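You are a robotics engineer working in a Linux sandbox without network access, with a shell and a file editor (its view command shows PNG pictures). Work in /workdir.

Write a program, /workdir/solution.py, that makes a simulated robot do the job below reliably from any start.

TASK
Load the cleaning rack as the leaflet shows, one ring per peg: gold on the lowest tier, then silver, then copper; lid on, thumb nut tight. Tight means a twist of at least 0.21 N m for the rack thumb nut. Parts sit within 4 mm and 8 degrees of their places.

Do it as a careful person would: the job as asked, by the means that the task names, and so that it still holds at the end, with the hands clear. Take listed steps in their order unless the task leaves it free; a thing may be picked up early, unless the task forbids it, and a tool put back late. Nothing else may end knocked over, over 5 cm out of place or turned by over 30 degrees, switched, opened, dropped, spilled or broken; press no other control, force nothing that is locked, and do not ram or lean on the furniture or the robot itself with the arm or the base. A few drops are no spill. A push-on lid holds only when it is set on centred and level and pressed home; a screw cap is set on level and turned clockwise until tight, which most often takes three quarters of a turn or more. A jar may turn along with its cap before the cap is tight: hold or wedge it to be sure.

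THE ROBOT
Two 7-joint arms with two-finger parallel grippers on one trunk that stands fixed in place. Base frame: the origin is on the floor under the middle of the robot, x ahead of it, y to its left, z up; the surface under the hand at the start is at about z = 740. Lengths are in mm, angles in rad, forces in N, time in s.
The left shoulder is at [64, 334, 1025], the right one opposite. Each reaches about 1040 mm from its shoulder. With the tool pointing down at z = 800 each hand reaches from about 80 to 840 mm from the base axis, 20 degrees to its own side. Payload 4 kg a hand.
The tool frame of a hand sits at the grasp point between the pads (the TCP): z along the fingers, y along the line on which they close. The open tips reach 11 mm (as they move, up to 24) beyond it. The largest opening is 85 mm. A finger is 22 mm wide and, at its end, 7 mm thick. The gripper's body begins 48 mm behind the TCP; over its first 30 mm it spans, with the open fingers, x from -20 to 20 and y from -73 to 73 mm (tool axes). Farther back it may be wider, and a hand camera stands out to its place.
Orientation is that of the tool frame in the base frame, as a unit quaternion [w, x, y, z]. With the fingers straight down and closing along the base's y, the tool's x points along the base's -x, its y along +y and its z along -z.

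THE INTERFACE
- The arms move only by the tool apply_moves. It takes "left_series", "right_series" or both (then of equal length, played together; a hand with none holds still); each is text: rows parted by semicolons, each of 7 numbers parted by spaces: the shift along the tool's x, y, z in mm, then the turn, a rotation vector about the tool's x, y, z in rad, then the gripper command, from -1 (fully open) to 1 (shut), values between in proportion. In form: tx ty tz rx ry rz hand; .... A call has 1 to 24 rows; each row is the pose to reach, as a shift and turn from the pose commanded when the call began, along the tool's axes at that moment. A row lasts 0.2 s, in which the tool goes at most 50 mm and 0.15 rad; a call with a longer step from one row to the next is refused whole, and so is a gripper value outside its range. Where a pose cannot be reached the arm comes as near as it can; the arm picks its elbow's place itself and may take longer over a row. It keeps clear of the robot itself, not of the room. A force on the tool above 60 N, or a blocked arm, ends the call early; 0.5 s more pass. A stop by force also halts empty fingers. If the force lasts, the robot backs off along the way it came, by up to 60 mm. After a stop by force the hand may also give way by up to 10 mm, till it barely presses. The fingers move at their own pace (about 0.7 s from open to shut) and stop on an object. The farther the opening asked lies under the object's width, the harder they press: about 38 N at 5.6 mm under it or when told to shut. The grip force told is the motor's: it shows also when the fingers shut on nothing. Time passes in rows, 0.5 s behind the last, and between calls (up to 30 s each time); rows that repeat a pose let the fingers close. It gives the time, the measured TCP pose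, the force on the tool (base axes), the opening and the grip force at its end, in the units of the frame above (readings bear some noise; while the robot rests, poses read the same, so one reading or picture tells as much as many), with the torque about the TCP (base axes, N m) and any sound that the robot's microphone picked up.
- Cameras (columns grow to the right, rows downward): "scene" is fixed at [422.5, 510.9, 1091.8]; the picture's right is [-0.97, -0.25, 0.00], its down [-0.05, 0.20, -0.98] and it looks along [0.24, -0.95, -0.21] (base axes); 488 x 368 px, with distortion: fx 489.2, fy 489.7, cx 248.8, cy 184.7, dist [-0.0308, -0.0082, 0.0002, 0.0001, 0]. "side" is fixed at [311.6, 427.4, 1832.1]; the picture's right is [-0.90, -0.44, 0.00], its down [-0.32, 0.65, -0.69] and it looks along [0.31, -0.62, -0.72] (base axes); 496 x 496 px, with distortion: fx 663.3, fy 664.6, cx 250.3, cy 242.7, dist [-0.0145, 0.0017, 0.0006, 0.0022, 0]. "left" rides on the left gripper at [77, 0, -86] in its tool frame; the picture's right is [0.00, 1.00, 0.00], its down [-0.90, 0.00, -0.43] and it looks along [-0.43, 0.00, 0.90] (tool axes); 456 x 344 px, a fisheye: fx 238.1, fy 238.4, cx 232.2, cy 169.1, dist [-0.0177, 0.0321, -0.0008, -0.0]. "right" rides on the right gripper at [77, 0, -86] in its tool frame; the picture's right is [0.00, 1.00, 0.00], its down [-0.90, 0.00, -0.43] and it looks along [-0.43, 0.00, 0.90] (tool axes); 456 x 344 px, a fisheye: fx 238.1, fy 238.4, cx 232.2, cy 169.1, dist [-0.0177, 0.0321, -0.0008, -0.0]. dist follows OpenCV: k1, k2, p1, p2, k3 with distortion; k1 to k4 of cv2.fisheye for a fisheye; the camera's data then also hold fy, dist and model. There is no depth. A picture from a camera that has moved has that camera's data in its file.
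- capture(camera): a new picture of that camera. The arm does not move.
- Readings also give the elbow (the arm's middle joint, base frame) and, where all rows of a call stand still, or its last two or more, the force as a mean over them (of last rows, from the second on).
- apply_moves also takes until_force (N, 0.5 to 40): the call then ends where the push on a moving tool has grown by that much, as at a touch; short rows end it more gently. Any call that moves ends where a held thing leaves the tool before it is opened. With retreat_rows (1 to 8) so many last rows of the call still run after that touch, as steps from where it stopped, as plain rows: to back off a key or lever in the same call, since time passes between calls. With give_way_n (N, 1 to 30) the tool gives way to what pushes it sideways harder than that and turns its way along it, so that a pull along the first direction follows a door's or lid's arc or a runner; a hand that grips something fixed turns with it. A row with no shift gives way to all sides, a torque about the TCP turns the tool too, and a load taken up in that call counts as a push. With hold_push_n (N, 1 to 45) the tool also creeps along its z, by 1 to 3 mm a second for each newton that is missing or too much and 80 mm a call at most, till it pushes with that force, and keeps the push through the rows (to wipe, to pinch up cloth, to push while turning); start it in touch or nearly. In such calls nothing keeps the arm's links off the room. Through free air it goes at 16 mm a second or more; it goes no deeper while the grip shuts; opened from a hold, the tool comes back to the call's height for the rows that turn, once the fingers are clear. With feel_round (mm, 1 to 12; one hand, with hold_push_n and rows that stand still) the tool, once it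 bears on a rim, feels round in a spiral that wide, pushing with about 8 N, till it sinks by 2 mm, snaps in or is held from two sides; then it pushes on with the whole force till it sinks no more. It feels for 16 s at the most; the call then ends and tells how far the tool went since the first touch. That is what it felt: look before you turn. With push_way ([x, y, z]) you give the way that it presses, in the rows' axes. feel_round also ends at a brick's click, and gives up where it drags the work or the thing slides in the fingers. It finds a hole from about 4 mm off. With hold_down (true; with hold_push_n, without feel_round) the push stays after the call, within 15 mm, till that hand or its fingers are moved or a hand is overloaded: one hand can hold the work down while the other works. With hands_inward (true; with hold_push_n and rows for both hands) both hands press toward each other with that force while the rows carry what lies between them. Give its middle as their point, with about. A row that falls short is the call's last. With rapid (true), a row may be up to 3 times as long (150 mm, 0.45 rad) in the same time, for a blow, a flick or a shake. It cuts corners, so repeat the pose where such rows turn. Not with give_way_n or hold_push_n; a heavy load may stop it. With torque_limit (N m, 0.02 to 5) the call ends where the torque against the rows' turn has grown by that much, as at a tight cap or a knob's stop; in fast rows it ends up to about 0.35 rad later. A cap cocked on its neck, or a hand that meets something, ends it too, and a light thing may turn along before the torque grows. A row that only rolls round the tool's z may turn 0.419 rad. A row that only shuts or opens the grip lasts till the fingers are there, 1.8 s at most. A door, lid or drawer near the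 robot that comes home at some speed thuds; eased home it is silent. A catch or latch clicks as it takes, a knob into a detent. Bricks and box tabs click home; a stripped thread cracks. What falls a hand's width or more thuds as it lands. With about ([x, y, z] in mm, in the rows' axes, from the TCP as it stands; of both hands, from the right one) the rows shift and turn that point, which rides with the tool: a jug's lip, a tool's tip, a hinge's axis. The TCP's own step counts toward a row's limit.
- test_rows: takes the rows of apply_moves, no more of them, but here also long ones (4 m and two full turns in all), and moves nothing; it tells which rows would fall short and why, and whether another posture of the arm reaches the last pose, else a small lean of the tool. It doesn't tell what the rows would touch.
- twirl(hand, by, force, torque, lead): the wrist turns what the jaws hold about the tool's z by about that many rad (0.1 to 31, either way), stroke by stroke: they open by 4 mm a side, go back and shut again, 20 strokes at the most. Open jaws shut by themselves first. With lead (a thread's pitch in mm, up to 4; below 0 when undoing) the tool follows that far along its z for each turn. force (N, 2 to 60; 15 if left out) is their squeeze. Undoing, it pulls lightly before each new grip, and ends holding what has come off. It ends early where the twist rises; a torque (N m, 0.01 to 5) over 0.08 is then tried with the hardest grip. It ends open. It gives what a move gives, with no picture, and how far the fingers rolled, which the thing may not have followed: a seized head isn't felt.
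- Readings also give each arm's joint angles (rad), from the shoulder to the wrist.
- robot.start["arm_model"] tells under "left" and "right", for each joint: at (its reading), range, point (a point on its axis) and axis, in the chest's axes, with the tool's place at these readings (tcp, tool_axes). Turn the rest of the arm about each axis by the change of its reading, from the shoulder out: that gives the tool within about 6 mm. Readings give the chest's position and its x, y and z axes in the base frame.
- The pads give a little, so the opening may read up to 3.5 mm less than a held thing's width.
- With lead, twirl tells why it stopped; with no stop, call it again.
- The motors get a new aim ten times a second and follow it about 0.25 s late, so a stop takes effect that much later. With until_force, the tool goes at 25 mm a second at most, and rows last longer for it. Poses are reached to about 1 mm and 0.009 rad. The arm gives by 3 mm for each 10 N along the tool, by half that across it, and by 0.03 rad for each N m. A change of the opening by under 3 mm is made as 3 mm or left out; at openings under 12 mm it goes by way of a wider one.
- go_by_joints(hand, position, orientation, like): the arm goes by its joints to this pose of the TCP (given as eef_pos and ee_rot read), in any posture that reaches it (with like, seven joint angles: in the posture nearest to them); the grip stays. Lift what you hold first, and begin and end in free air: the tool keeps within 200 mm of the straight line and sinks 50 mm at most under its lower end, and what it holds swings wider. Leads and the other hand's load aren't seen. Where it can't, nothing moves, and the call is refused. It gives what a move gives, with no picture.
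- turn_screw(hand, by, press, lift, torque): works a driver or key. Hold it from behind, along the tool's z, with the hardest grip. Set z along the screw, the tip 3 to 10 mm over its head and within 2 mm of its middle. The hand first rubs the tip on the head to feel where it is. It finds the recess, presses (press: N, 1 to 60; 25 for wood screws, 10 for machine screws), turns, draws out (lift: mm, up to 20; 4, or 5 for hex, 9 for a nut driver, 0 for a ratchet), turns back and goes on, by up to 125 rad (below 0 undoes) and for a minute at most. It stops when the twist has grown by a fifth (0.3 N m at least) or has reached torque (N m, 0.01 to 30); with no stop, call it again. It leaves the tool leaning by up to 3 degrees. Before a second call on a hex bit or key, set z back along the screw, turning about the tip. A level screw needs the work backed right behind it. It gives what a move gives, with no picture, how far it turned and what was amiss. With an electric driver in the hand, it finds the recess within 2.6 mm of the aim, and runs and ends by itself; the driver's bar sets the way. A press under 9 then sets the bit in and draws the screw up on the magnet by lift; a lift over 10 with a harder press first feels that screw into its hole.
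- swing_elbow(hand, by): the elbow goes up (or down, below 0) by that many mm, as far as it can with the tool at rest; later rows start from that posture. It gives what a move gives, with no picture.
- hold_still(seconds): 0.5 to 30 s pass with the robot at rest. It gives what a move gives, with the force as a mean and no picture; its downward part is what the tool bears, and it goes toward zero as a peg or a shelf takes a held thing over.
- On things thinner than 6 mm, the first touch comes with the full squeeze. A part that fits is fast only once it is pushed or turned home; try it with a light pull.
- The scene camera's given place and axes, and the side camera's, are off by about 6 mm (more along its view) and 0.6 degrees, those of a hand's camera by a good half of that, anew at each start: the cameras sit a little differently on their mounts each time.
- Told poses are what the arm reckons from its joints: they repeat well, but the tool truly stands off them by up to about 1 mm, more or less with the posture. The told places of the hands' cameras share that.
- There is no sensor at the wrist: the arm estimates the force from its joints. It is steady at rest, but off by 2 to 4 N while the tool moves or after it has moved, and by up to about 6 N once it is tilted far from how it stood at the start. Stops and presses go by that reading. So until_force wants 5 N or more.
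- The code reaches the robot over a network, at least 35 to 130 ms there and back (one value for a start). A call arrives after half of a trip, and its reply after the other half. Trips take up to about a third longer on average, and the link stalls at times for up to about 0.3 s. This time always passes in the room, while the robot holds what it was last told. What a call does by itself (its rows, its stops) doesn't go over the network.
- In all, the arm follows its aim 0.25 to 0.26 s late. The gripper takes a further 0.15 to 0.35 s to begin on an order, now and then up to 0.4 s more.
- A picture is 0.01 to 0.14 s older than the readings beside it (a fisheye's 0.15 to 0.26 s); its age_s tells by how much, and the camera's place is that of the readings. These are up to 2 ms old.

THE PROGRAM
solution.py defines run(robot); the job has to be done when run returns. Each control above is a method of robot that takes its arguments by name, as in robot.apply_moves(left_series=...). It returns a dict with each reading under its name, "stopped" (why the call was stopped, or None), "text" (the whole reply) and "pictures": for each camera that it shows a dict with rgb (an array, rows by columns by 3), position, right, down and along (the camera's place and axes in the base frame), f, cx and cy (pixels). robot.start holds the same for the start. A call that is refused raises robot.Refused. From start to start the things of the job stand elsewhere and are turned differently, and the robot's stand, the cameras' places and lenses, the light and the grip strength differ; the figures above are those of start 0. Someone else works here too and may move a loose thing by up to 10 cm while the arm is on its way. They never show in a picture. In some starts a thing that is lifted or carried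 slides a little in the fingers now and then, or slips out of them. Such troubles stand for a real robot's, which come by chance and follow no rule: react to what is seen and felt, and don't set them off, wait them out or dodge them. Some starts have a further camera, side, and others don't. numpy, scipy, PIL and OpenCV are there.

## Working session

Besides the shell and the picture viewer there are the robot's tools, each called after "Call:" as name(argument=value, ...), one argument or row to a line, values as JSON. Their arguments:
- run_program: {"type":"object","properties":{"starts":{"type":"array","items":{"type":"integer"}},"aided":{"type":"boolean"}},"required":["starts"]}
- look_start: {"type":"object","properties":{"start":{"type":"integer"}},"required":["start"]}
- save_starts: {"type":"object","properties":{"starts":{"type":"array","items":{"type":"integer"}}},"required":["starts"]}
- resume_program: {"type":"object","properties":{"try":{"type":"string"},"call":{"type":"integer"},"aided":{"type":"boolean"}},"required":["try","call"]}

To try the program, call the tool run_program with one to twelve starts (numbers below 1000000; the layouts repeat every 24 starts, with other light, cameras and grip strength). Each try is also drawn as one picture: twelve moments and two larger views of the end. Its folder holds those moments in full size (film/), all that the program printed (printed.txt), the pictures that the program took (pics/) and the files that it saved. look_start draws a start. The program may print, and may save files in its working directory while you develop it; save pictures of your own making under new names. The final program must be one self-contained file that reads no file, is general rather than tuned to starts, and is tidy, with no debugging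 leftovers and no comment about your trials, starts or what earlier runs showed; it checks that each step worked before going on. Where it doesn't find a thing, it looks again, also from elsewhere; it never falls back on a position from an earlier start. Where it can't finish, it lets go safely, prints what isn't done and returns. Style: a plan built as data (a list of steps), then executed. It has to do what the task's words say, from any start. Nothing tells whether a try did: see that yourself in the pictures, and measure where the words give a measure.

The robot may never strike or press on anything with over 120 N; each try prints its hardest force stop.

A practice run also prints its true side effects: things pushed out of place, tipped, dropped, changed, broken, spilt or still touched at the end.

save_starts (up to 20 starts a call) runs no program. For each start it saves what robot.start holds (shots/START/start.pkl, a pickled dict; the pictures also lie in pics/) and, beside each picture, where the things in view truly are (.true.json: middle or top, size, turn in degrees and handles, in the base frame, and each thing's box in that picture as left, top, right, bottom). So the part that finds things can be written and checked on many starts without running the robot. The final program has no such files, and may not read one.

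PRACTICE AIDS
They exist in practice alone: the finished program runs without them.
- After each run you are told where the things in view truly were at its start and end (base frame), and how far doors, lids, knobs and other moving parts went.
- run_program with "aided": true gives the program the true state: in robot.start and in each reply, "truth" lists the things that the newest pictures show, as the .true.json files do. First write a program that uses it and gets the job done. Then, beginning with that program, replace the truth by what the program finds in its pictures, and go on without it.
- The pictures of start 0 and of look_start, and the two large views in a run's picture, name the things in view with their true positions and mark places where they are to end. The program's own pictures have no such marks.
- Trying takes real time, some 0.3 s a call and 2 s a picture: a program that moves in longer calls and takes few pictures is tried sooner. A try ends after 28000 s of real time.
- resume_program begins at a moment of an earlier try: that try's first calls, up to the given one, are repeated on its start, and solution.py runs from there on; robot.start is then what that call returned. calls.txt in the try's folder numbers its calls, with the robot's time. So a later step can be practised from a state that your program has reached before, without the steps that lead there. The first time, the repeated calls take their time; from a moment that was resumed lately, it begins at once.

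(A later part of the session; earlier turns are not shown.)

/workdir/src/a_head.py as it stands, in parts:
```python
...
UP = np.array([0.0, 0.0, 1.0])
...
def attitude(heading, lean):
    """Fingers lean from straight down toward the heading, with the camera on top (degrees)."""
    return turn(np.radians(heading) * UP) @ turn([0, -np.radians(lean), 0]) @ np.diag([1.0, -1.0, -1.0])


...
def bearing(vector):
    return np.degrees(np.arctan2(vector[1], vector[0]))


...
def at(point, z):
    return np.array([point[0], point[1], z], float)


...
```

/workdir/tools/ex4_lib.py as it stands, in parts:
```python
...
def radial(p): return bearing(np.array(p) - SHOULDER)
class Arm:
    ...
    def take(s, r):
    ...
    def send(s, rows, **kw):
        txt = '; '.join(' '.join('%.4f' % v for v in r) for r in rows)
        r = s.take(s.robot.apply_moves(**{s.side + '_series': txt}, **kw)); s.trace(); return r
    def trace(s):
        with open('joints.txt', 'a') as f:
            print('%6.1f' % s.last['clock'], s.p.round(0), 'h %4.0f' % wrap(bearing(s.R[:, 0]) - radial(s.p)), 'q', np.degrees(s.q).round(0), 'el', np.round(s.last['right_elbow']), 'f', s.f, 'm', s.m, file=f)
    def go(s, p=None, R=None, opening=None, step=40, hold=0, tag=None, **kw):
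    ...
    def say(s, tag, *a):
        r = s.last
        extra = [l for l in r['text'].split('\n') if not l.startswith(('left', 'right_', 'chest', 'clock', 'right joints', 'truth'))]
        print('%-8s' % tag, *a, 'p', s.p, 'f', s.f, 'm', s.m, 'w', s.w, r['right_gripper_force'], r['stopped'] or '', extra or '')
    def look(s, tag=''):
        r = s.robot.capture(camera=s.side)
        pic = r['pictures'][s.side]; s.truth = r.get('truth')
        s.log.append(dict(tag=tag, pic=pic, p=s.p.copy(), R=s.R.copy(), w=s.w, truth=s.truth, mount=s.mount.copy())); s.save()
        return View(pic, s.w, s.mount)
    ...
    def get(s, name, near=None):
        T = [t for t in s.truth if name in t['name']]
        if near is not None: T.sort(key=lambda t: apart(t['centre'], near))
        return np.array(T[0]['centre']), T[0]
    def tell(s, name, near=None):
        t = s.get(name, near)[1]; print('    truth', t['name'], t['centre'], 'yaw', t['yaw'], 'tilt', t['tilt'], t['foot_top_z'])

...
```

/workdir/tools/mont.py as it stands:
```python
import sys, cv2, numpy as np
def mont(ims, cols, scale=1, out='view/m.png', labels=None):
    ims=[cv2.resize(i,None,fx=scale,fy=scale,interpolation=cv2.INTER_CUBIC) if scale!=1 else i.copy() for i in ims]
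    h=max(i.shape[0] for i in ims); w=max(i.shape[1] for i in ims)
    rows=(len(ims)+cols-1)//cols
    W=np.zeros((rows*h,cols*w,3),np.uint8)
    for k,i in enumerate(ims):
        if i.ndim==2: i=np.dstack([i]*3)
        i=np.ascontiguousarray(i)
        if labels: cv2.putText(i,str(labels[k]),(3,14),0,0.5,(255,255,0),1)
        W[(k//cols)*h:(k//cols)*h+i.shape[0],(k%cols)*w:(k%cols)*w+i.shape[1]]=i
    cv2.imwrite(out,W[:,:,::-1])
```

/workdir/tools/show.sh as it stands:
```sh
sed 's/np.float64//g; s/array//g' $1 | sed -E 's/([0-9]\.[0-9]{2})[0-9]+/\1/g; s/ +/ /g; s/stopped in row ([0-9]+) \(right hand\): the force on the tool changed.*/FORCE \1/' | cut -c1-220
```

```bash
cd /workdir && bash tools/show.sh runs/011_start10/out.txt | tail -22; grep mount runs/011_start10/out.txt; tail -4 runs/011_start10/out.txt; cat runs/011_start10/joints.txt | sed -E 's/ +/ /g; s/\. / /g; s/\.\]/]/g' | cut -c1-150; tail -3 runs/011_start10/calls.txt
```

```text
 truth cleaning rack stand [722.0, -375.0, 807.0] yaw -140.0 tilt 0 [740.0, 874.0]
lid (([ 586.6 , -402.96, 742. ]), (0.33), 0.98, 0.91) ((54.08), 0.94)
down dt 1.3 n 4 err [-0.36 0.59 -0.42] [ 0.11 -0.06 0.25] p [ 579. -401.4 771.4] f [ 0.9 -0.6 0.3] m [-0.06 0.18 0. ] w 30.4 0.0 
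shut dt 1.6 n 2 err [0. 0. 0.2] [0. 0. 0.] p [ 579. -401.4 771.6] f [ 1. -0.6 0.6] m [-0.09 0.16 0.02] w 16.0 24.7 
over dt 1.9 n 3 err [0.36 0.19 0.11] [-0.06 0.03 0. ] p [ 714.6 -373.2 910.7] f [ 0.1 -0.8 0.4] m [ 0.17 0.15 -0.07] w 16.0 25.1 
rim (([ 722.82, -372.65, 880.61]), (0.93), 0.76, 0.75) off [0.86 1.87 7.61]
enter dt 3.7 n 15 err [0.26 0.57 0.2 ] [ 0.04 -0.12 0.04] p [ 714. -374.5 896.9] f [ 1.7 -0.8 0.1] m [-0.06 0.32 -0.19] w 16.0 24.7 
slide dt 1.7 n 5 err [ 0.2 -0.3 4.09] [-0.06 0.28 0.01] p [ 714.2 -374.8 876.7] f [-1.2 0.5 5.9] m [-0.15 0.22 -0.17] w 16.0 25.1 
bottom [ 722.07 -375.97 845.15]
 truth rack lid [722.0, -375.0, 853.0] yaw -92.0 tilt 0 [845.0, 862.0]
 truth cleaning rack stand [722.0, -375.0, 807.0] yaw -140.0 tilt 0 [740.0, 874.0]
mount [0.68, -1.26, 4.67, -0.00, 0.00, 0.00]
rod (([ 722.18, -374.23, 873. ]), (1.16), 0.86, 0.55)
nut (([ 546.94, -271.96, 757. ]), (0.16), 0.82, 0.86) [ 547. -273. 749.]
down dt 1.4 n 4 err [-0.25 -0.37 -0.67] [ 0.11 0.21 -0.24] p [ 539.9 -273.2 769.6] f [2. 0.4 1.3] m [-0.15 0.36 0.02] w 43.2 0.1 
shut dt 1.3 n 2 err [-0.2 -0.1 0. ] [-0.04 0. 0.11] p [ 539.7 -273.3 769.6] f [1.9 0.3 1.5] m [-0.16 0.37 0. ] w 30.4 25.0 
over dt 1.2 n 3 err [-0.43 0.19 -0.33] [0.18 0.25 0.28] p [ 718.1 -380.3 908.3] f [ 0.7 -2.5 -0.2] m [0.22 0.08 0.24] w 30.4 24.5 
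rim (([ 722.04, -373.35, 895.71]), (-0.07), 0.56, 0.73) (([ 721.5 , -373.09, 896.71]), (-0.30), 0.8, 0.55) off [-0.14 0.87 22.71]
enter dt 3.7 n 21 err [-0.24 0.27 11.1 ] [-0.07 0.08 0.09] p [ 718. -380.9 899.4] f [ 0.9 -2.2 0. ] m [0.33 0.1 0.05] w 30.1 24.4 FORCE 15
bottom [ 721.69 -374.61 869.78] held [-13.49, -0.40, 27.35] rod [722.18, -374.22, 873.0]
 truth rack thumb nut [722.0, -375.0, 878.0] yaw -82.0 tilt 0 [869.0, 887.0]
 truth cleaning rack stand [722.0, -375.0, 807.0] yaw -140.0 tilt 0 [740.0, 874.0]
mount [ 0.69 -1.26  4.67] [-0.15  0.14  0.17] [ 560.6  -603.88] [ 0.03  0.09  0.04  0.05 -0.03 -0.21 -0.18 -0.08  0.15  0.13]
mount [0.6850725573910424, -1.2602955401083424, 4.6747470648929434, -0.002616919319423792, 0.0024112775144366307, 0.003020504833956289]
enter    dt 3.7 n 21 err [-0.24  0.27 11.1 ] [-0.07  0.08  0.09] p [ 718.  -380.9  899.4] f [ 0.9 -2.2  0. ] m [0.33 0.1  0.05] w 30.1 24.4 stopped in row 15 (right hand): the force on the tool changed by as much as was asked; the commanded pose now lies on the row's line, as far along as the tool got ["stopped in row 15 (right hand): the force on the tool changed by as much as was asked; the commanded pose now lies on the row's line, as far along as the tool got"]
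bottom [ 721.69 -374.61  869.78] held [-13.495957104198142, -0.4090705813176352, 27.35005578648668] rod [722.1818287521365, -374.2268691860913, 873.0]
    truth rack thumb nut [722.0, -375.0, 878.0] yaw -82.0 tilt 0 [869.0, 887.0]
    truth cleaning rack stand [722.0, -375.0, 807.0] yaw -140.0 tilt 0 [740.0, 874.0]
 3.2 [ 520 -419 1000] h -79 q [ -8 24 5 85 -2 71 -77] el [ 228 -359 1410] f [-1.3 -1.9 -0.8] m [ 0.35 -0.15 -0.06]
 6.3 [ 520 -421 1000] h 11 q [-21 25 -16 84 7 72 5] el [ 222 -400 1407] f [-0.2 0.1 1.4] m [-0.02 -0.05 0 ]
 8.1 [ 626 -400 1000] h 6 q [-21 23 -17 93 5 40 4] el [ 210 -394 1413] f [ 0.5 0.3 -0.7] m [-0.12 0.03 -0.15]
 10.4 [ 557 -604 923] h 0 q [-30 24 -1 117 6 -1 -5] el [ 209 -421 1408] f [1.3 1.2 0.2] m [-0.15 0.3 -0.31]
 12.0 [ 558 -604 805] h -0 q [-27 41 3 122 4 -23 -5] el [ 305 -458 1342] f [ 2.4 0.8 -1.1] m [-0.19 0.21 -0.09]
 15.0 [ 557 -607 806] h 60 q [-85 77 -74 94 51 40 42] el [ 84 -738 1124] f [ 2 -2.1 -1.6] m [0.23 0.11 0.12]
 19.6 [ 560 -601 804] h -60 q [ 29 72 72 97 -45 37 -44] el [ 415 -143 1151] f [-0.8 -0.7 -0.4] m [ 0 -0.12 0.03]
 22.5 [ 514 -580 837] h -0 q [-10 36 28 107 -34 30 30] el [ 302 -379 1366] f [ 0.8 -1.8 2 ] m [ 0.19 0.14 -0.06]
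 24.6 [ 515 -580 934] h -0 q [ -4 27 35 100 -24 44 21] el [ 255 -351 1397] f [ 0.8 -0.1 0.6] m [-0.11 0.11 0.02]
 26.7 [ 719 -374 935] h -0 q [ 4 32 12 99 -36 11 34] el [ 287 -320 1379] f [-0.2 0.5 -0.8] m [-0.12 0 -0.26]
 28.7 [ 718 -376 910] h 1 q [ -1 35 4 101 -37 5 37] el [ 299 -341 1371] f [ 0.7 -0.5 0.6] m [-0.15 0.31 -0.15]
 29.6 [ 717 -376 935] h 1 q [ 2 32 10 100 -36 10 35] el [ 285 -328 1380] f [ 2.4 -0.6 -0.3] m [ 0.03 0.31 -0.23]
 31.1 [ 816 -545 936] h -0 q [ -5 48 23 70 -36 28 26] el [ 372 -361 1306] f [ 0.2 -1 0.2] m [ 0.11 0.14 -0.12]
 32.7 [ 817 -544 819] h -0 q [-10 56 11 75 -40 11 34] el [ 403 -399 1259] f [ 0.4 -0.6 -1.3] m [-0.1 -0.11 -0.06]
 34.2 [ 813 -542 815] h 0 q [-11 56 9 76 -39 10 35] el [ 401 -403 1260] f [ 2.9 1 -0.3] m [-0.22 0.59 -0.29]
 35.5 [ 813 -542 780] h -0 q [-13 59 6 76 -39 6 36] el [ 412 -415 1240] f [ 1.4 -1.5 -0.9] m [ 0.12 0.12 -0.09]
 37.1 [ 813 -542 779] h -0 q [-13 59 6 76 -39 6 36] el [ 412 -415 1239] f [ 1.1 -0.2 -0.6] m [-0.13 0.07 -0.14]
 38.5 [ 812 -543 935] h -0 q [ -4 47 23 72 -37 27 27] el [ 370 -358 1308] f [1.1 1.4 0 ] m [-0.28 0.21 -0.17]
 40.8 [ 715 -374 928] h 0 q [ 2 33 9 101 -37 9 36] el [ 288 -328 1379] f [-0.8 -1.3 0.5] m [0.04 0.26 0.25]
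 42.0 [ 714 -373 919] h 0 q [ 2 33 8 101 -37 7 36] el [ 293 -328 1375] f [ 0.1 -0.4 -1.3] m [-0.06 0.14 0.11]
 46.4 [ 714 -374 905] h 0 q [ -2 35 4 102 -37 4 37] el [ 300 -343 1370] f [ 0.4 -1.5 -0.4] m [ 0.2 0.14 -0.01]
 51.9 [ 714 -374 791] h 0 q [-14 49 -15 105 -32 -16 39] el [ 367 -414 1300] f [ 1.4 -3.8 4.8] m [0.02 0.32 0.01]
 53.8 [ 714 -374 791] h 0 q [-14 49 -15 105 -32 -16 39] el [ 367 -414 1300] f [ 0 -1.7 0 ] m [0.15 0.06 0.04]
 54.7 [ 681 -372 826] h 0 q [-15 43 -16 111 -32 -16 38] el [ 334 -410 1335] f [ 1.2 0.3 -0.2] m [-0.09 0.22 -0.23]
 56.7 [ 682 -372 934] h 0 q [ 1 29 7 107 -39 6 38] el [ 263 -333 1393] f [ 1.2 -0.3 -0.4] m [-0.15 0.12 0.01]
 59.4 [ 682 -372 935] h 0 q [ 1 29 7 107 -39 6 38] el [ 262 -333 1394] f [ 1.5 -0.4 -0.4] m [-0.08 0.12 0 ]
 60.2 [ 682 -372 935] h 0 q [ 1 29 7 107 -39 6 38] el [ 262 -333 1394] f [ 1.5 -0.4 -0.4] m [-0.08 0.11 -0.01]
 61.0 [ 718 -375 934] h -0 q [ 3 32 11 99 -38 11 35] el [ 287 -323 1379] f [ 0.4 0.5 -0.2] m [-0.09 0.05 -0.16]
 62.3 [ 718 -375 911] h -0 q [ 1 35 7 101 -39 6 37] el [ 300 -333 1371] f [ 1.1 -1.5 -0.3] m [0.18 0.18 0.12]
 63.1 [ 718 -375 935] h -0 q [ 4 32 12 100 -38 10 35] el [ 287 -320 1379] f [ 0.8 -1.1 -1.4] m [ 0.16 0 -0.07]
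 64.7 [ 702 -544 935] h 0 q [ -9 34 15 96 -41 13 37] el [ 295 -374 1371] f [ 2.7 0 -1.1] m [-0.16 0.3 -0.23]
 66.3 [ 702 -543 820] h 0 q [-24 46 -9 100 -40 -8 43] el [ 335 -460 1316] f [ 0.7 -0.2 0.3] m [-0.14 0.11 -0.13]
 67.8 [ 697 -541 815] h 0 q [-25 47 -11 101 -39 -10 43] el [ 334 -466 1313] f [ 0.1 -0.4 -0.8] m [-0.14 0.07 0.11]
 69.2 [ 698 -542 780] h -0 q [-30 52 -17 101 -36 -15 44] el [ 345 -498 1285] f [ 0.6 -0.4 0.9] m [-0.01 0.12 -0.2 ]
 70.5 [ 698 -542 780] h -0 q [-30 52 -17 101 -36 -15 44] el [ 345 -498 1285] f [ 0.5 -0.3 0.9] m [-0.01 0.13 -0.2 ]
 71.9 [ 698 -541 935] h -0 q [ -9 34 14 97 -42 12 39] el [ 292 -374 1373] f [ 2.7 0.2 -1.5] m [ 0.01 0.17 -0.23]
 73.5 [ 716 -374 929] h 0 q [ 3 33 11 100 -39 9 37] el [ 288 -324 1378] f [ 1.2 -0.7 0.4] m [ 0.15 0.11 -0.17]
 74.7 [ 716 -374 920] h -0 q [ 1 34 8 101 -39 8 38] el [ 293 -330 1375] f [ 1.4 -0.8 1.1] m [ 0 0.21 -0.11]
 78.0 [ 715 -374 913] h 0 q [ 0 34 6 101 -39 6 38] el [ 297 -335 1373] f [ 2.2 -0.8 -0.7] m [ 0.06 0.27 -0.08]
 87.3 [ 715 -374 832] h 0 q [-11 43 -10 104 -35 -9 39] el [ 343 -389 1331] f [0.4 0.1 0.2] m [-0.01 0.14 -0.2 ]
 88.5 [ 715 -375 823] h -0 q [-12 45 -12 104 -34 -11 39] el [ 349 -397 1324] f [-0.7 0.5 5.9] m [-0.06 0.33 -0.17]
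 90.3 [ 715 -375 823] h -0 q [-12 45 -12 104 -34 -11 39] el [ 348 -397 1324] f [1.5 0.1 0.7] m [-0.13 0.28 -0.16]
 91.3 [ 682 -373 858] h 0 q [-12 38 -11 110 -34 -10 38] el [ 312 -390 1356] f [ 2.7 -0.2 0.5] m [-0.1 0.43 -0.11]
 92.3 [ 683 -373 936] h 0 q [ 1 29 8 106 -37 7 37] el [ 263 -332 1394] f [0 0.3 0.3] m [-0.09 -0.09 -0.12]
 93.9 [ 684 -372 935] h 0 q [ 1 29 8 106 -37 7 37] el [ 264 -332 1393] f [-0.1 -1.3 -0.4] m [ 0.02 -0.2 0.05]
 94.7 [ 684 -372 935] h 0 q [ 1 29 8 106 -37 7 37] el [ 263 -332 1393] f [-0.2 -1.2 -0.4] m [-0.02 -0.22 0.05]
 95.4 [ 718 -374 935] h 0 q [ 3 32 11 99 -37 11 34] el [ 287 -323 1379] f [ 1.5 -0.1 1.7] m [-0.01 0.42 -0.13]
 96.6 [ 718 -376 911] h 0 q [ -1 34 5 101 -37 5 37] el [ 299 -338 1371] f [ 1.1 -0.2 -1.1] m [-0.05 0.11 -0.09]
 97.5 [ 718 -375 935] h 0 q [ 3 32 11 100 -37 10 35] el [ 286 -324 1380] f [ 0.9 -0.8 -0.5] m [ 0.05 0.07 -0.1 ]
 99.5 [ 557 -602 934] h -0 q [-31 23 -3 117 -36 -1 37] el [ 198 -420 1412] f [ 1.2 -0.4 -1.3] m [-0.09 0.05 -0.04]
 101.0 [ 556 -603 820] h -0 q [-43 41 -19 121 -26 -23 32] el [ 256 -520 1345] f [-0.4 0.2 1.2] m [0.06 0.05 0.06]
 102.5 [ 555 -601 815] h 0 q [-43 41 -20 122 -25 -24 31] el [ 257 -525 1341] f [ 1 -0.6 1.3] m [ 0.02 0.25 -0.12]
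 103.9 [ 554 -600 780] h 0 q [-45 47 -22 122 -23 -30 31] el [ 276 -551 1311] f [ 0.2 0.4 -0.2] m [-0.16 0.09 -0.16]
 105.5 [ 554 -600 780] h 0 q [-45 47 -22 122 -23 -30 31] el [ 276 -551 1311] f [0.3 0.4 0 ] m [-0.17 0.09 -0.16]
 107.6 [ 554 -601 933] h 0 q [-31 23 -2 117 -34 -0 35] el [ 198 -418 1412] f [ 0.8 -0.6 -0.7] m [-0.04 -0.04 -0.06]
 109.8 [ 714 -373 929] h -0 q [ 2 32 9 101 -32 8 30] el [ 287 -327 1379] f [-0.9 0 -0.9] m [-0.12 -0.18 -0.1 ]
 111.7 [ 714 -374 920] h -0 q [ -1 33 5 101 -32 6 32] el [ 291 -340 1376] f [ 1.7 -0.2 -0.4] m [-0.04 0.25 -0.11]
 115.5 [ 714 -375 906] h 0 q [ -2 35 3 102 -32 5 32] el [ 299 -344 1371] f [1.2 1.6 0.4] m [ 0.03 0.47 -0.03]
 118.7 [ 714 -375 854] h -0 q [ -8 41 -6 104 -30 -6 33] el [ 330 -374 1344] f [-1.6 2.6 7.1] m [0.05 0.4 0.08]
 121.0 [ 714 -375 854] h -0 q [ -8 41 -6 104 -30 -6 33] el [ 330 -374 1344] f [ 1.1 -0.4 1 ] m [-0.1 0.33 0 ]
 122.1 [ 682 -374 888] h 0 q [ -7 34 -4 109 -31 -3 32] el [ 292 -364 1374] f [ 2 -1.3 -0.4] m [ 0.11 0.35 -0.07]
 123.1 [ 682 -373 935] h 0 q [ -0 29 6 107 -31 6 31] el [ 262 -336 1394] f [ 0.7 0.3 -1.5] m [-0.04 0 -0.02]
 124.7 [ 682 -374 935] h 0 q [ -0 29 6 107 -31 6 31] el [ 262 -336 1394] f [ 1 -0.6 -2 ] m [0.15 0.11 0.07]
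 125.5 [ 682 -374 935] h 0 q [ -0 29 6 107 -31 6 31] el [ 262 -336 1394] f [ 1.1 -0.7 -1.9] m [0.14 0.12 0.06]
 126.4 [ 718 -375 935] h 0 q [ 2 32 9 99 -31 10 29] el [ 286 -327 1380] f [ 2 -1.8 0.5] m [0.13 0.17 0.16]
 127.6 [ 718 -375 910] h -1 q [ -1 35 4 101 -32 5 30] el [ 300 -341 1370] f [ 1.2 -0.9 0.2] m [ 0.12 0.19 -0.22]
 128.5 [ 718 -375 935] h -1 q [ 2 32 9 99 -31 10 28] el [ 286 -329 1380] f [ 1.9 -0.4 -0.2] m [ 0.02 0.31 -0.07]
 130.0 [ 583 -404 935] h 1 q [-15 20 -8 124 -29 -4 31] el [ 194 -371 1422] f [1.2 0.3 0.9] m [-0.12 0.35 -0.03]
 131.6 [ 584 -403 819] h -0 q [-24 39 -21 128 -23 -28 28] el [ 300 -441 1352] f [ 1.7 -0.4 -0.8] m [-0.02 0.24 -0.01]
 133.6 [ 579 -402 808] h 0 q [-24 41 -22 129 -21 -31 28] el [ 310 -449 1342] f [ 3.1 -0.6 2.2] m [ 0.04 0.64 -0.16]
 134.9 [ 579 -401 771] h -0 q [-24 48 -22 129 -18 -38 26] el [ 341 -463 1308] f [ 0.9 -0.6 0.3] m [-0.06 0.18 0 ]
 136.5 [ 579 -401 772] h -0 q [-24 48 -22 129 -18 -38 26] el [ 341 -463 1308] f [ 1 -0.6 0.6] m [-0.09 0.16 0.02]
 138.1 [ 579 -402 935] h -0 q [-14 19 -7 124 -31 -3 32] el [ 192 -368 1423] f [ 1.3 -0.9 0 ] m [-0.14 0.29 -0.04]
 140.2 [ 714 -374 922] h -0 q [ 0 33 6 101 -31 7 30] el [ 290 -336 1377] f [1.4 0.7 1.4] m [-0.29 0.37 -0.16]
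 142.1 [ 715 -373 911] h -0 q [ -1 34 4 101 -31 5 30] el [ 297 -340 1372] f [ 0.1 -0.8 0.4] m [ 0.17 0.15 -0.07]
 145.8 [ 714 -374 897] h -0 q [ -3 36 2 102 -31 3 31] el [ 305 -348 1367] f [ 1.7 -0.8 0.1] m [-0.06 0.32 -0.19]
 147.5 [ 714 -375 877] h 0 q [ -6 38 -2 103 -30 -1 31] el [ 317 -362 1357] f [-1.2 0.5 5.9] m [-0.15 0.22 -0.17]
 149.4 [ 714 -375 877] h 0 q [ -6 38 -3 103 -30 -2 31] el [ 316 -362 1357] f [ 1.3 -0.1 0.3] m [-0.1 0.17 -0.15]
 150.3 [ 682 -373 910] h 0 q [ -5 31 -1 108 -30 0 31] el [ 277 -354 1385] f [ 1.4 -1.4 -0.6] m [0.04 0.18 0.05]
 151.1 [ 682 -373 936] h -0 q [ -1 28 4 107 -30 5 30] el [ 261 -340 1394] f [ 2.8 -2 -2.1] m [ 0.1 0.19 -0.03]
 152.7 [ 682 -373 935] h -0 q [ -1 28 4 107 -30 5 30] el [ 261 -340 1394] f [ 1.6 -0.8 -1 ] m [ 0.02 0.18 -0.09]
 153.5 [ 682 -373 935] h -0 q [ -1 28 4 107 -30 5 30] el [ 261 -340 1394] f [ 1.5 -0.8 -1 ] m [ 0.01 0.17 -0.1 ]
 154.3 [ 718 -374 935] h 0 q [ 2 32 9 99 -29 10 28] el [ 286 -328 1379] f [1 1.5 0.6] m [-0.22 0.09 -0.31]
 155.4 [ 718 -374 910] h -0 q [ -1 35 4 101 -30 5 29] el [ 299 -342 1371] f [ 0.7 -0.5 -1.3] m [ 0.05 -0.02 0.06]
 156.3 [ 717 -374 935] h -0 q [ 1 32 8 100 -29 10 28] el [ 286 -331 1380] f [ 1.2 -0.1 0.5] m [-0.04 0.14 -0.07]
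 158.1 [ 543 -274 934] h -0 q [ -5 16 -14 131 -27 -7 29] el [ 173 -346 1430] f [ 2.8 -1.5 0.7] m [ 0.26 0.58 -0.06]
 159.7 [ 543 -274 820] h -0 q [-12 38 -24 136 -21 -34 27] el [ 311 -387 1358] f [ 1.5 -1.2 -0.8] m [-0.01 0.11 0.13]
 161.2 [ 540 -272 805] h 0 q [-12 41 -24 137 -19 -38 26] el [ 329 -393 1342] f [1.7 0.1 1.4] m [-0.16 0.32 -0.15]
 162.6 [ 540 -273 770] h 0 q [-11 49 -23 137 -16 -46 25] el [ 368 -397 1304] f [2 0.4 1.3] m [-0.15 0.36 0.02]
 163.9 [ 540 -273 770] h 0 q [-11 49 -23 137 -16 -46 25] el [ 368 -397 1304] f [1.9 0.3 1.5] m [-0.16 0.37 0 ]
 165.7 [ 541 -273 936] h 0 q [ -6 16 -14 131 -29 -7 31] el [ 170 -347 1431] f [ 3.3 0.5 -0.7] m [-0.08 0.25 -0.13]
 168.0 [ 719 -381 925] h 61 q [-44 58 -51 69 5 52 70] el [ 310 -581 1253] f [-0.1 -1.8 -1.6] m [0.35 0.11 0.17]
 169.2 [ 718 -380 908] h 60 q [-44 59 -51 70 5 50 71] el [ 313 -587 1243] f [ 0.7 -2.5 -0.2] m [0.22 0.08 0.24]
 172.9 [ 718 -381 899] h 60 q [-44 60 -51 70 5 49 71] el [ 314 -588 1240] f [ 0.9 -2.2 0 ] m [0.33 0.1 0.05]
122 169.3 s capture
123 172.9 s apply_moves
124 173.0 s capture
```

```bash
cd /workdir && cat > tools/ex7.py <<'E'

def run(robot):
    sys.stdout = open('out.txt', 'w', buffering=1)
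    A = Arm(robot); A.grip = 1
    A.mount = np.array([0.685, -1.260, 4.675, -0.002617, 0.002411, 0.003021])
    rod = np.array([722.18, -374.23, 873.0])
    A.go(opening=46, hold=1); A.go(A.p - 40 * A.R[:, 2]); A.look('free'); A.tell('nut')
    R = attitude(radial(rod), 0)
    A.go(at(rod, 935), R, hold=2, tag='above'); A.look('above')
    A.go(at(rod, 896), R, step=10, hold=1, tag='down')
    for k in range(12):
        r = A.take(robot.twirl(hand='right', by=6.28, force=15, torque=0.3, lead=1.0)); A.say('twirl'); A.trace(); print(r['clock'], {k: v for k, v in r.items() if not k.startswith(('left', 'right', 'chest', 'truth', 'text', 'pictures'))})
        A.look('tw'); A.tell('nut'); A.tell('stand'); A.tell('lid')
        if r['stopped']: break
    A.grip = -1
    A.go(A.p + 60 * UP, hold=2); A.look('end'); A.tell('nut')
E
cat src/a_head.py src/b_view.py tools/ex4_lib.py tools/ex7.py > solution.py
```

```text
(no output)
```

Call:
resume_program(
  try="011_start10",
  call=124,
  aided=true,
)

```text
start 10: the program ran to its end; ended at 602 s after 32 calls; force stops 0; side effects: none; picture: runs/012_start10/film.png
truly, at the start (base frame, mm): cleaning rack stand middle [722.0, -375.0, 807.0], turned -140.0 degrees; peg tier middle [560.0, -605.0, 756.0], turned 54.0 degrees; plain gold ring middle [640.0, -178.0, 760.0], turned -90.0 degrees; plain gold ring middle [695.0, -282.0, 760.0], turned -90.0 degrees; plain gold ring middle [750.0, -230.0, 760.0], turned -90.0 degrees; peg tier middle [705.0, -545.0, 756.0], turned -65.0 degrees; plain silver ring middle [640.0, -230.0, 760.0], turned -90.0 degrees; plain silver ring middle [695.0, -178.0, 760.0], turned -90.0 degrees; plain silver ring middle [750.0, -282.0, 760.0], turned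 -90.0 degrees; peg tier middle [820.0, -545.0, 756.0], turned -40.0 degrees; plain copper ring middle [640.0, -282.0, 760.0], turned -90.0 degrees; plain copper ring middle [695.0, -230.0, 760.0], turned -90.0 degrees; plain copper ring middle [750.0, -178.0, 760.0], turned -90.0 degrees; rack lid middle [587.0, -404.0, 749.0], turned -96.0 degrees; rack thumb nut middle [547.0, -273.0, 749.0], turned -131.0 degrees; transformer cover middle [565.0, -720.0, 766.0], turned -90.0 degrees
truly, at the end (base frame, mm): cleaning rack stand middle [719.0, -403.0, 807.0], turned -13.0 degrees; peg tier middle [719.0, -403.0, 829.0], turned -155.0 degrees; plain gold ring middle [640.0, -178.0, 760.0], turned -90.0 degrees; plain gold ring middle [695.0, -282.0, 760.0], turned -90.0 degrees; plain gold ring middle [750.0, -230.0, 760.0], turned -90.0 degrees; peg tier middle [719.0, -403.0, 798.0], turned 76.0 degrees; plain silver ring middle [640.0, -230.0, 760.0], turned -90.0 degrees; plain silver ring middle [695.0, -178.0, 760.0], turned -90.0 degrees; plain silver ring middle [750.0, -282.0, 760.0], turned -90.0 degrees; peg tier middle [719.0, -403.0, 767.0], turned 99.0 degrees; plain copper ring middle [640.0, -282.0, 760.0], turned -90.0 degrees; plain copper ring middle [695.0, -230.0, 760.0], turned -90.0 degrees; plain copper ring middle [750.0, -178.0, 760.0], turned -90.0 degrees; rack lid middle [719.0, -403.0, 853.0], turned 35.0 degrees; rack thumb nut middle [719.0, -403.0, 871.0], turned 22.0 degrees; rack leaflet middle [996.0, -374.0, 873.0], turned -91.0 degrees
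```

```bash
cd /workdir && sed -E 's/ +/ /g' runs/012_start10/out.txt | cut -c1-420
```

```text
 truth rack thumb nut [722.0, -375.0, 878.0] yaw -82.0 tilt 0 [869.0, 887.0]
above dt 4.0 n 12 err [ 0.02 -0.27 1.3 ] [-0.24 -0.22 -0.28] p [ 722.2 -374.5 936.3] f [ 1.5 -2.6 0.8] m [ 0.3 0.22 -0.04] w 46.1 0.1 
down dt 1.9 n 6 err [-0.18 0.13 -0.9 ] [ 0.23 -0.12 0.18] p [ 722. -374.1 895.1] f [ 1. -2.7 0.6] m [ 0.35 0.11 -0.05] w 46.1 0.1 
twirl p [ 722. -375. 894.1] f [ 0.6 -2.2 0.5] m [ 0.47 -0.04 0.07] w 45.1 0.1 ['fingers rolled: 6.283', 'strokes: 4']
215.7 {'stopped': None, 'clock': 215.7, 'fingers rolled': 6.283, 'strokes': 4}
 truth rack thumb nut [722.0, -375.0, 877.0] yaw -80.0 tilt 0 [868.0, 886.0]
 truth cleaning rack stand [722.0, -375.0, 807.0] yaw -140.0 tilt 0 [740.0, 874.0]
 truth rack lid [722.0, -375.0, 853.0] yaw -92.0 tilt 0 [845.0, 862.0]
twirl p [ 721.9 -375.1 893.5] f [ 1.3 -1.4 0.3] m [0.1 0.21 0.02] w 45.1 0.1 ['fingers rolled: 6.283', 'strokes: 4']
249.1 {'stopped': None, 'clock': 249.1, 'fingers rolled': 6.283, 'strokes': 4}
 truth rack thumb nut [722.0, -375.0, 876.0] yaw -80.0 tilt 0 [867.0, 885.0]
 truth cleaning rack stand [722.0, -375.0, 807.0] yaw -140.0 tilt 0 [740.0, 874.0]
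 truth rack lid [722.0, -375.0, 853.0] yaw -92.0 tilt 0 [845.0, 862.0]
twirl p [ 721.7 -375. 891.9] f [ 0. -0.8 -0.1] m [ 0.22 -0.07 -0.06] w 45.1 0.0 ['fingers rolled: 6.283', 'strokes: 4']
282.2 {'stopped': None, 'clock': 282.2, 'fingers rolled': 6.283, 'strokes': 4}
 truth rack thumb nut [722.0, -375.0, 875.0] yaw -79.0 tilt 0 [866.0, 884.0]
 truth cleaning rack stand [722.0, -375.0, 807.0] yaw -140.0 tilt 0 [740.0, 874.0]
 truth rack lid [722.0, -375.0, 853.0] yaw -92.0 tilt 0 [845.0, 862.0]
twirl p [ 722.5 -374.5 890.9] f [-0.1 -2. 1. ] m [ 0.48 -0.01 0.07] w 45.1 0.0 ['fingers rolled: 6.283', 'strokes: 4']
315.8 {'stopped': None, 'clock': 315.8, 'fingers rolled': 6.283, 'strokes': 4}
 truth rack thumb nut [723.0, -374.0, 873.0] yaw -78.0 tilt 0 [864.0, 882.0]
 truth cleaning rack stand [723.0, -374.0, 807.0] yaw -141.0 tilt 0 [740.0, 874.0]
 truth rack lid [723.0, -374.0, 853.0] yaw -93.0 tilt 0 [845.0, 862.0]
twirl p [ 723.1 -373.6 890. ] f [-0.6 -2.8 0.6] m [ 0.56 -0.01 0. ] w 45.1 0.0 ['fingers rolled: 6.283', 'strokes: 4']
349.8 {'stopped': None, 'clock': 349.8, 'fingers rolled': 6.283, 'strokes': 4}
 truth rack thumb nut [724.0, -373.0, 872.0] yaw -77.0 tilt 0 [863.0, 881.0]
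 truth cleaning rack stand [724.0, -373.0, 807.0] yaw -144.0 tilt 0 [740.0, 874.0]
 truth rack lid [724.0, -373.0, 853.0] yaw -96.0 tilt 0 [845.0, 862.0]
twirl p [ 724.9 -374.1 888.6] f [ 0.1 -1.9 0.6] m [0.28 0.08 0.03] w 45.1 0.0 ['fingers rolled: 6.283', 'strokes: 4']
383.7 {'stopped': None, 'clock': 383.7, 'fingers rolled': 6.283, 'strokes': 4}
 truth rack thumb nut [726.0, -373.0, 871.0] yaw -76.0 tilt 0 [862.0, 880.0]
 truth cleaning rack stand [726.0, -373.0, 807.0] yaw -147.0 tilt 0 [740.0, 874.0]
 truth rack lid [726.0, -372.0, 853.0] yaw -99.0 tilt 0 [845.0, 862.0]
twirl p [ 726.1 -376.1 889.2] f [ 0. -1.5 2.2] m [0.2 0.04 0.05] w 45.1 0.0 ['fingers rolled: 6.283', 'strokes: 4']
420.6 {'stopped': None, 'clock': 420.6, 'fingers rolled': 6.283, 'strokes': 4}
 truth rack thumb nut [727.0, -376.0, 871.0] yaw -65.0 tilt 0 [862.0, 880.0]
 truth cleaning rack stand [727.0, -376.0, 807.0] yaw -104.0 tilt 0 [740.0, 874.0]
 truth rack lid [727.0, -376.0, 853.0] yaw -57.0 tilt 0 [845.0, 862.0]
twirl p [ 726.9 -379.3 889.1] f [ 0.2 -1.1 1. ] m [ 0.14 -0.01 -0.15] w 46.1 0.1 ['fingers rolled: 6.283', 'strokes: 4']
456.6 {'stopped': None, 'clock': 456.6, 'fingers rolled': 6.283, 'strokes': 4}
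 truth rack thumb nut [723.0, -379.0, 871.0] yaw -46.0 tilt 0 [862.0, 880.0]
 truth cleaning rack stand [723.0, -379.0, 807.0] yaw -84.0 tilt 0 [740.0, 874.0]
 truth rack lid [723.0, -379.0, 853.0] yaw -37.0 tilt 0 [845.0, 862.0]
twirl p [ 727.4 -387.1 888.6] f [ 0.1 -2.6 1.5] m [ 0.56 0.12 -0.01] w 45.1 0.1 ['fingers rolled: 6.283', 'strokes: 4']
492.0 {'stopped': None, 'clock': 492.0, 'fingers rolled': 6.283, 'strokes': 4}
 truth rack thumb nut [724.0, -387.0, 871.0] yaw -35.0 tilt 0 [862.0, 880.0]
 truth cleaning rack stand [724.0, -387.0, 807.0] yaw -71.0 tilt 0 [740.0, 874.0]
 truth rack lid [723.0, -387.0, 853.0] yaw -23.0 tilt 0 [845.0, 862.0]
twirl p [ 727.5 -394.1 889.4] f [ 0.2 -0.3 2.3] m [ 0.25 0.08 -0.01] w 45.1 0.0 ['fingers rolled: 6.283', 'strokes: 4']
527.8 {'stopped': None, 'clock': 527.8, 'fingers rolled': 6.283, 'strokes': 4}
 truth rack thumb nut [723.0, -394.0, 871.0] yaw -20.0 tilt 0 [862.0, 880.0]
 truth cleaning rack stand [723.0, -394.0, 807.0] yaw -56.0 tilt 0 [740.0, 874.0]
 truth rack lid [723.0, -394.0, 853.0] yaw -8.0 tilt 0 [845.0, 862.0]
twirl p [ 728.3 -397.3 889.3] f [ 0.8 -2.1 0.9] m [0.25 0.26 0.01] w 46.1 0.0 ['fingers rolled: 6.283', 'strokes: 4']
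563.1 {'stopped': None, 'clock': 563.1, 'fingers rolled': 6.283, 'strokes': 4}
 truth rack thumb nut [721.0, -397.0, 871.0] yaw -2.0 tilt 0 [862.0, 880.0]
 truth cleaning rack stand [721.0, -397.0, 807.0] yaw -37.0 tilt 0 [740.0, 874.0]
 truth rack lid [721.0, -397.0, 853.0] yaw 10.0 tilt 0 [845.0, 862.0]
twirl p [ 729.1 -403.4 890. ] f [ 0.1 -1.8 1.1] m [ 0.36 0.2 -0.13] w 45.4 0.1 ['fingers rolled: 6.283', 'strokes: 4']
600.3 {'stopped': None, 'clock': 600.3, 'fingers rolled': 6.283, 'strokes': 4}
 truth rack thumb nut [719.0, -403.0, 871.0] yaw 22.0 tilt 0 [862.0, 880.0]
 truth cleaning rack stand [719.0, -403.0, 807.0] yaw -13.0 tilt 0 [740.0, 874.0]
 truth rack lid [719.0, -403.0, 853.0] yaw 35.0 tilt 0 [845.0, 862.0]
 truth rack thumb nut [719.0, -403.0, 871.0] yaw 22.0 tilt 0 [862.0, 880.0]
```

```bash
cd /workdir && cat runs/012_start10/calls.txt | tail -34 | head -20; cat runs/012_start10/joints.txt | sed -E 's/ +/ /g' | cut -c1-150 | head; python3 - <<'E'
import pickle,sys
sys.path.insert(0,'tools')
from mont import mont
L=pickle.load(open('runs/012_start10/log.pkl','rb'))
K=pickle.load(open('runs/011_start10/log.pkl','rb'))
ims=[l['pic']['rgb'] for l in K[-4:]+[L[0],L[1],L[2],L[7],L[-1]]]
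mont(ims,3,1.0)
E
```

```text
123 172.9 s apply_moves
124 173.0 s capture
125 174.4 s apply_moves
126 175.9 s apply_moves
127 176.2 s capture
128 179.9 s apply_moves
129 180.0 s capture
130 181.8 s apply_moves
131 215.7 s twirl
132 215.8 s capture
133 249.1 s twirl
134 249.2 s capture
135 282.2 s twirl
136 282.3 s capture
137 315.8 s twirl
138 315.9 s capture
139 349.8 s twirl
140 349.9 s capture
141 383.7 s twirl
142 383.7 s capture
 174.4 [ 718. -381. 899.] h 60 q [-44. 60. -51. 70. 5. 49. 71.] el [ 314. -588. 1240.] f [ 1.1 -2.2 -0.4] m [0.33 0.12 0.04]
 175.9 [ 704. -402. 929.] h 62 q [-47. 57. -52. 70. 5. 53. 72.] el [ 293. -593. 1256.] f [-0.1 -3. 0.5] m [0.34 0.15 0.09]
 179.9 [ 722. -374. 936.] h 0 q [ -7. 57. -13. 35. 11. 88. -3.] el [ 409. -381. 1254.] f [ 1.5 -2.6 0.8] m [ 0.3 0.22 -0.04]
 181.8 [ 722. -374. 895.] h -0 q [ -8. 58. -13. 41. 11. 81. -4.] el [ 411. -385. 1250.] f [ 1. -2.7 0.6] m [ 0.35 0.11 -0.05]
 215.7 [ 722. -375. 894.] h 0 q [-6. 57. -7. 42. 6. 81. -2.] el [ 411. -374. 1253.] f [ 0.6 -2.2 0.5] m [ 0.47 -0.04 0.07]
 249.1 [ 722. -375. 894.] h 0 q [-6. 57. -4. 43. 3. 80. -1.] el [ 410. -369. 1255.] f [ 1.3 -1.4 0.3] m [0.1 0.21 0.02]
 282.2 [ 722. -375. 892.] h 0 q [-5. 57. -3. 43. 2. 80. 0.] el [ 410. -367. 1255.] f [ 0. -0.8 -0.1] m [ 0.22 -0.07 -0.06]
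 315.8 [ 722. -374. 891.] h 0 q [-5. 57. -2. 42. 1. 80. 1.] el [ 412. -367. 1252.] f [-0.1 -2. 1. ] m [ 0.48 -0.01 0.07]
 349.8 [ 723. -374. 890.] h 0 q [-5. 58. -2. 42. 0. 81. 1.] el [ 413. -369. 1251.] f [-0.6 -2.8 0.6] m [ 0.56 -0.01 0. ]
 383.7 [ 725. -374. 889.] h 0 q [-6. 58. -2. 41. -0. 81. 1.] el [ 414. -371. 1249.] f [ 0.1 -1.9 0.6] m [0.28 0.08 0.03]
```

View /workdir/view/m.png

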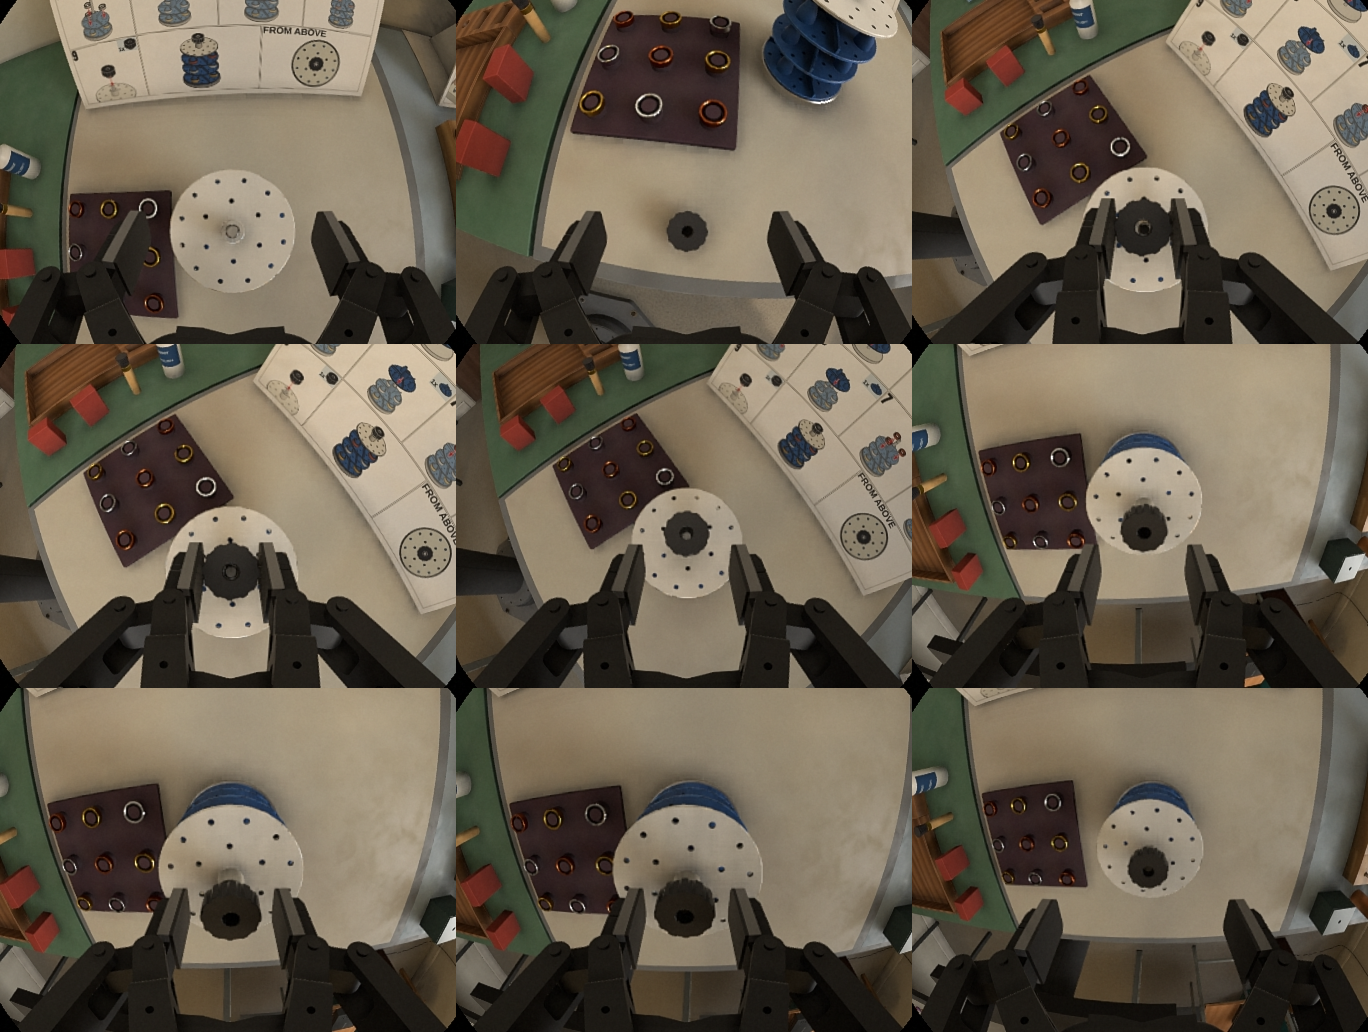

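```bash
cd /workdir && cat > tools/ex7.py <<'E'

def run(robot):
    sys.stdout = open('out.txt', 'w', buffering=1)
    A = Arm(robot); A.grip = 1 - 2 * 45 / 85
    rod = np.array([723.7, -372.9, 873.0])
    A.go(at(rod, 892), attitude(60, 0)); A.go(at(rod, 892), attitude(150, 0), hold=1, tag='back')
    def yaws():
        A.look('t'); print('    ', [(n, A.get(n)[1]['yaw'], A.get(n)[1]['centre']) for n in ('nut', 'stand')])
    yaws()
    A.go(opening=0, hold=1, tag='shut')
    A.send([[0, 0, 0, 0, 0, 0, 1]] * 6, hold_push_n=20); A.say('push')
    for k in range(36):
        r = A.send([[0, 0, 0, 0, 0, 0.035 * j, 1] for j in (1, 2, 3, 4, 4, 4)], hold_push_n=20); A.say('turn', round(bearing(A.R[:, 0]), 1))
        if k % 2 or k > 14: yaws()
    A.go(opening=45, hold=1); yaws()
    A.go(A.p + 60 * UP, hold=2); yaws()
E
cat src/a_head.py src/b_view.py tools/ex4_lib.py tools/ex7.py > solution.py
```

```text
(no output)
```

Call:
resume_program(
  try="012_start10",
  call=140,
  aided=true,
)

```text
start 10: the program ran to its end; ended at 429 s after 73 calls; force stops 0; side effects: none; picture: runs/013_start10/film.png
truly, at the start (base frame, mm): cleaning rack stand middle [722.0, -375.0, 807.0], turned -140.0 degrees; peg tier middle [560.0, -605.0, 756.0], turned 54.0 degrees; plain gold ring middle [640.0, -178.0, 760.0], turned -90.0 degrees; plain gold ring middle [695.0, -282.0, 760.0], turned -90.0 degrees; plain gold ring middle [750.0, -230.0, 760.0], turned -90.0 degrees; peg tier middle [705.0, -545.0, 756.0], turned -65.0 degrees; plain silver ring middle [640.0, -230.0, 760.0], turned -90.0 degrees; plain silver ring middle [695.0, -178.0, 760.0], turned -90.0 degrees; plain silver ring middle [750.0, -282.0, 760.0], turned -90.0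 degrees; peg tier middle [820.0, -545.0, 756.0], turned -40.0 degrees; plain copper ring middle [640.0, -282.0, 760.0], turned -90.0 degrees; plain copper ring middle [695.0, -230.0, 760.0], turned -90.0 degrees; plain copper ring middle [750.0, -178.0, 760.0], turned -90.0 degrees; rack lid middle [587.0, -404.0, 749.0], turned -96.0 degrees; rack thumb nut middle [547.0, -273.0, 749.0], turned -131.0 degrees; transformer cover middle [565.0, -720.0, 766.0], turned -90.0 degrees
truly, at the end (base frame, mm): cleaning rack stand middle [726.0, -373.0, 807.0], turned -145.0 degrees; peg tier middle [727.0, -372.0, 829.0], turned 27.0 degrees; plain gold ring middle [640.0, -178.0, 760.0], turned -90.0 degrees; plain gold ring middle [695.0, -282.0, 760.0], turned -90.0 degrees; plain gold ring middle [750.0, -230.0, 760.0], turned -90.0 degrees; peg tier middle [727.0, -372.0, 798.0], turned -68.0 degrees; plain silver ring middle [640.0, -230.0, 760.0], turned -90.0 degrees; plain silver ring middle [695.0, -178.0, 760.0], turned -90.0 degrees; plain silver ring middle [750.0, -282.0, 760.0], turned -90.0 degrees; peg tier middle [727.0, -372.0, 767.0], turned -34.0 degrees; plain copper ring middle [640.0, -282.0, 760.0], turned -90.0 degrees; plain copper ring middle [695.0, -230.0, 760.0], turned -90.0 degrees; plain copper ring middle [750.0, -178.0, 760.0], turned -90.0 degrees; rack lid middle [727.0, -373.0, 854.0], turned 58.0 degrees; rack thumb nut middle [726.0, -373.0, 871.0], turned -3.0 degrees; rack leaflet middle [996.0, -374.0, 873.0], turned -91.0 degrees
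```

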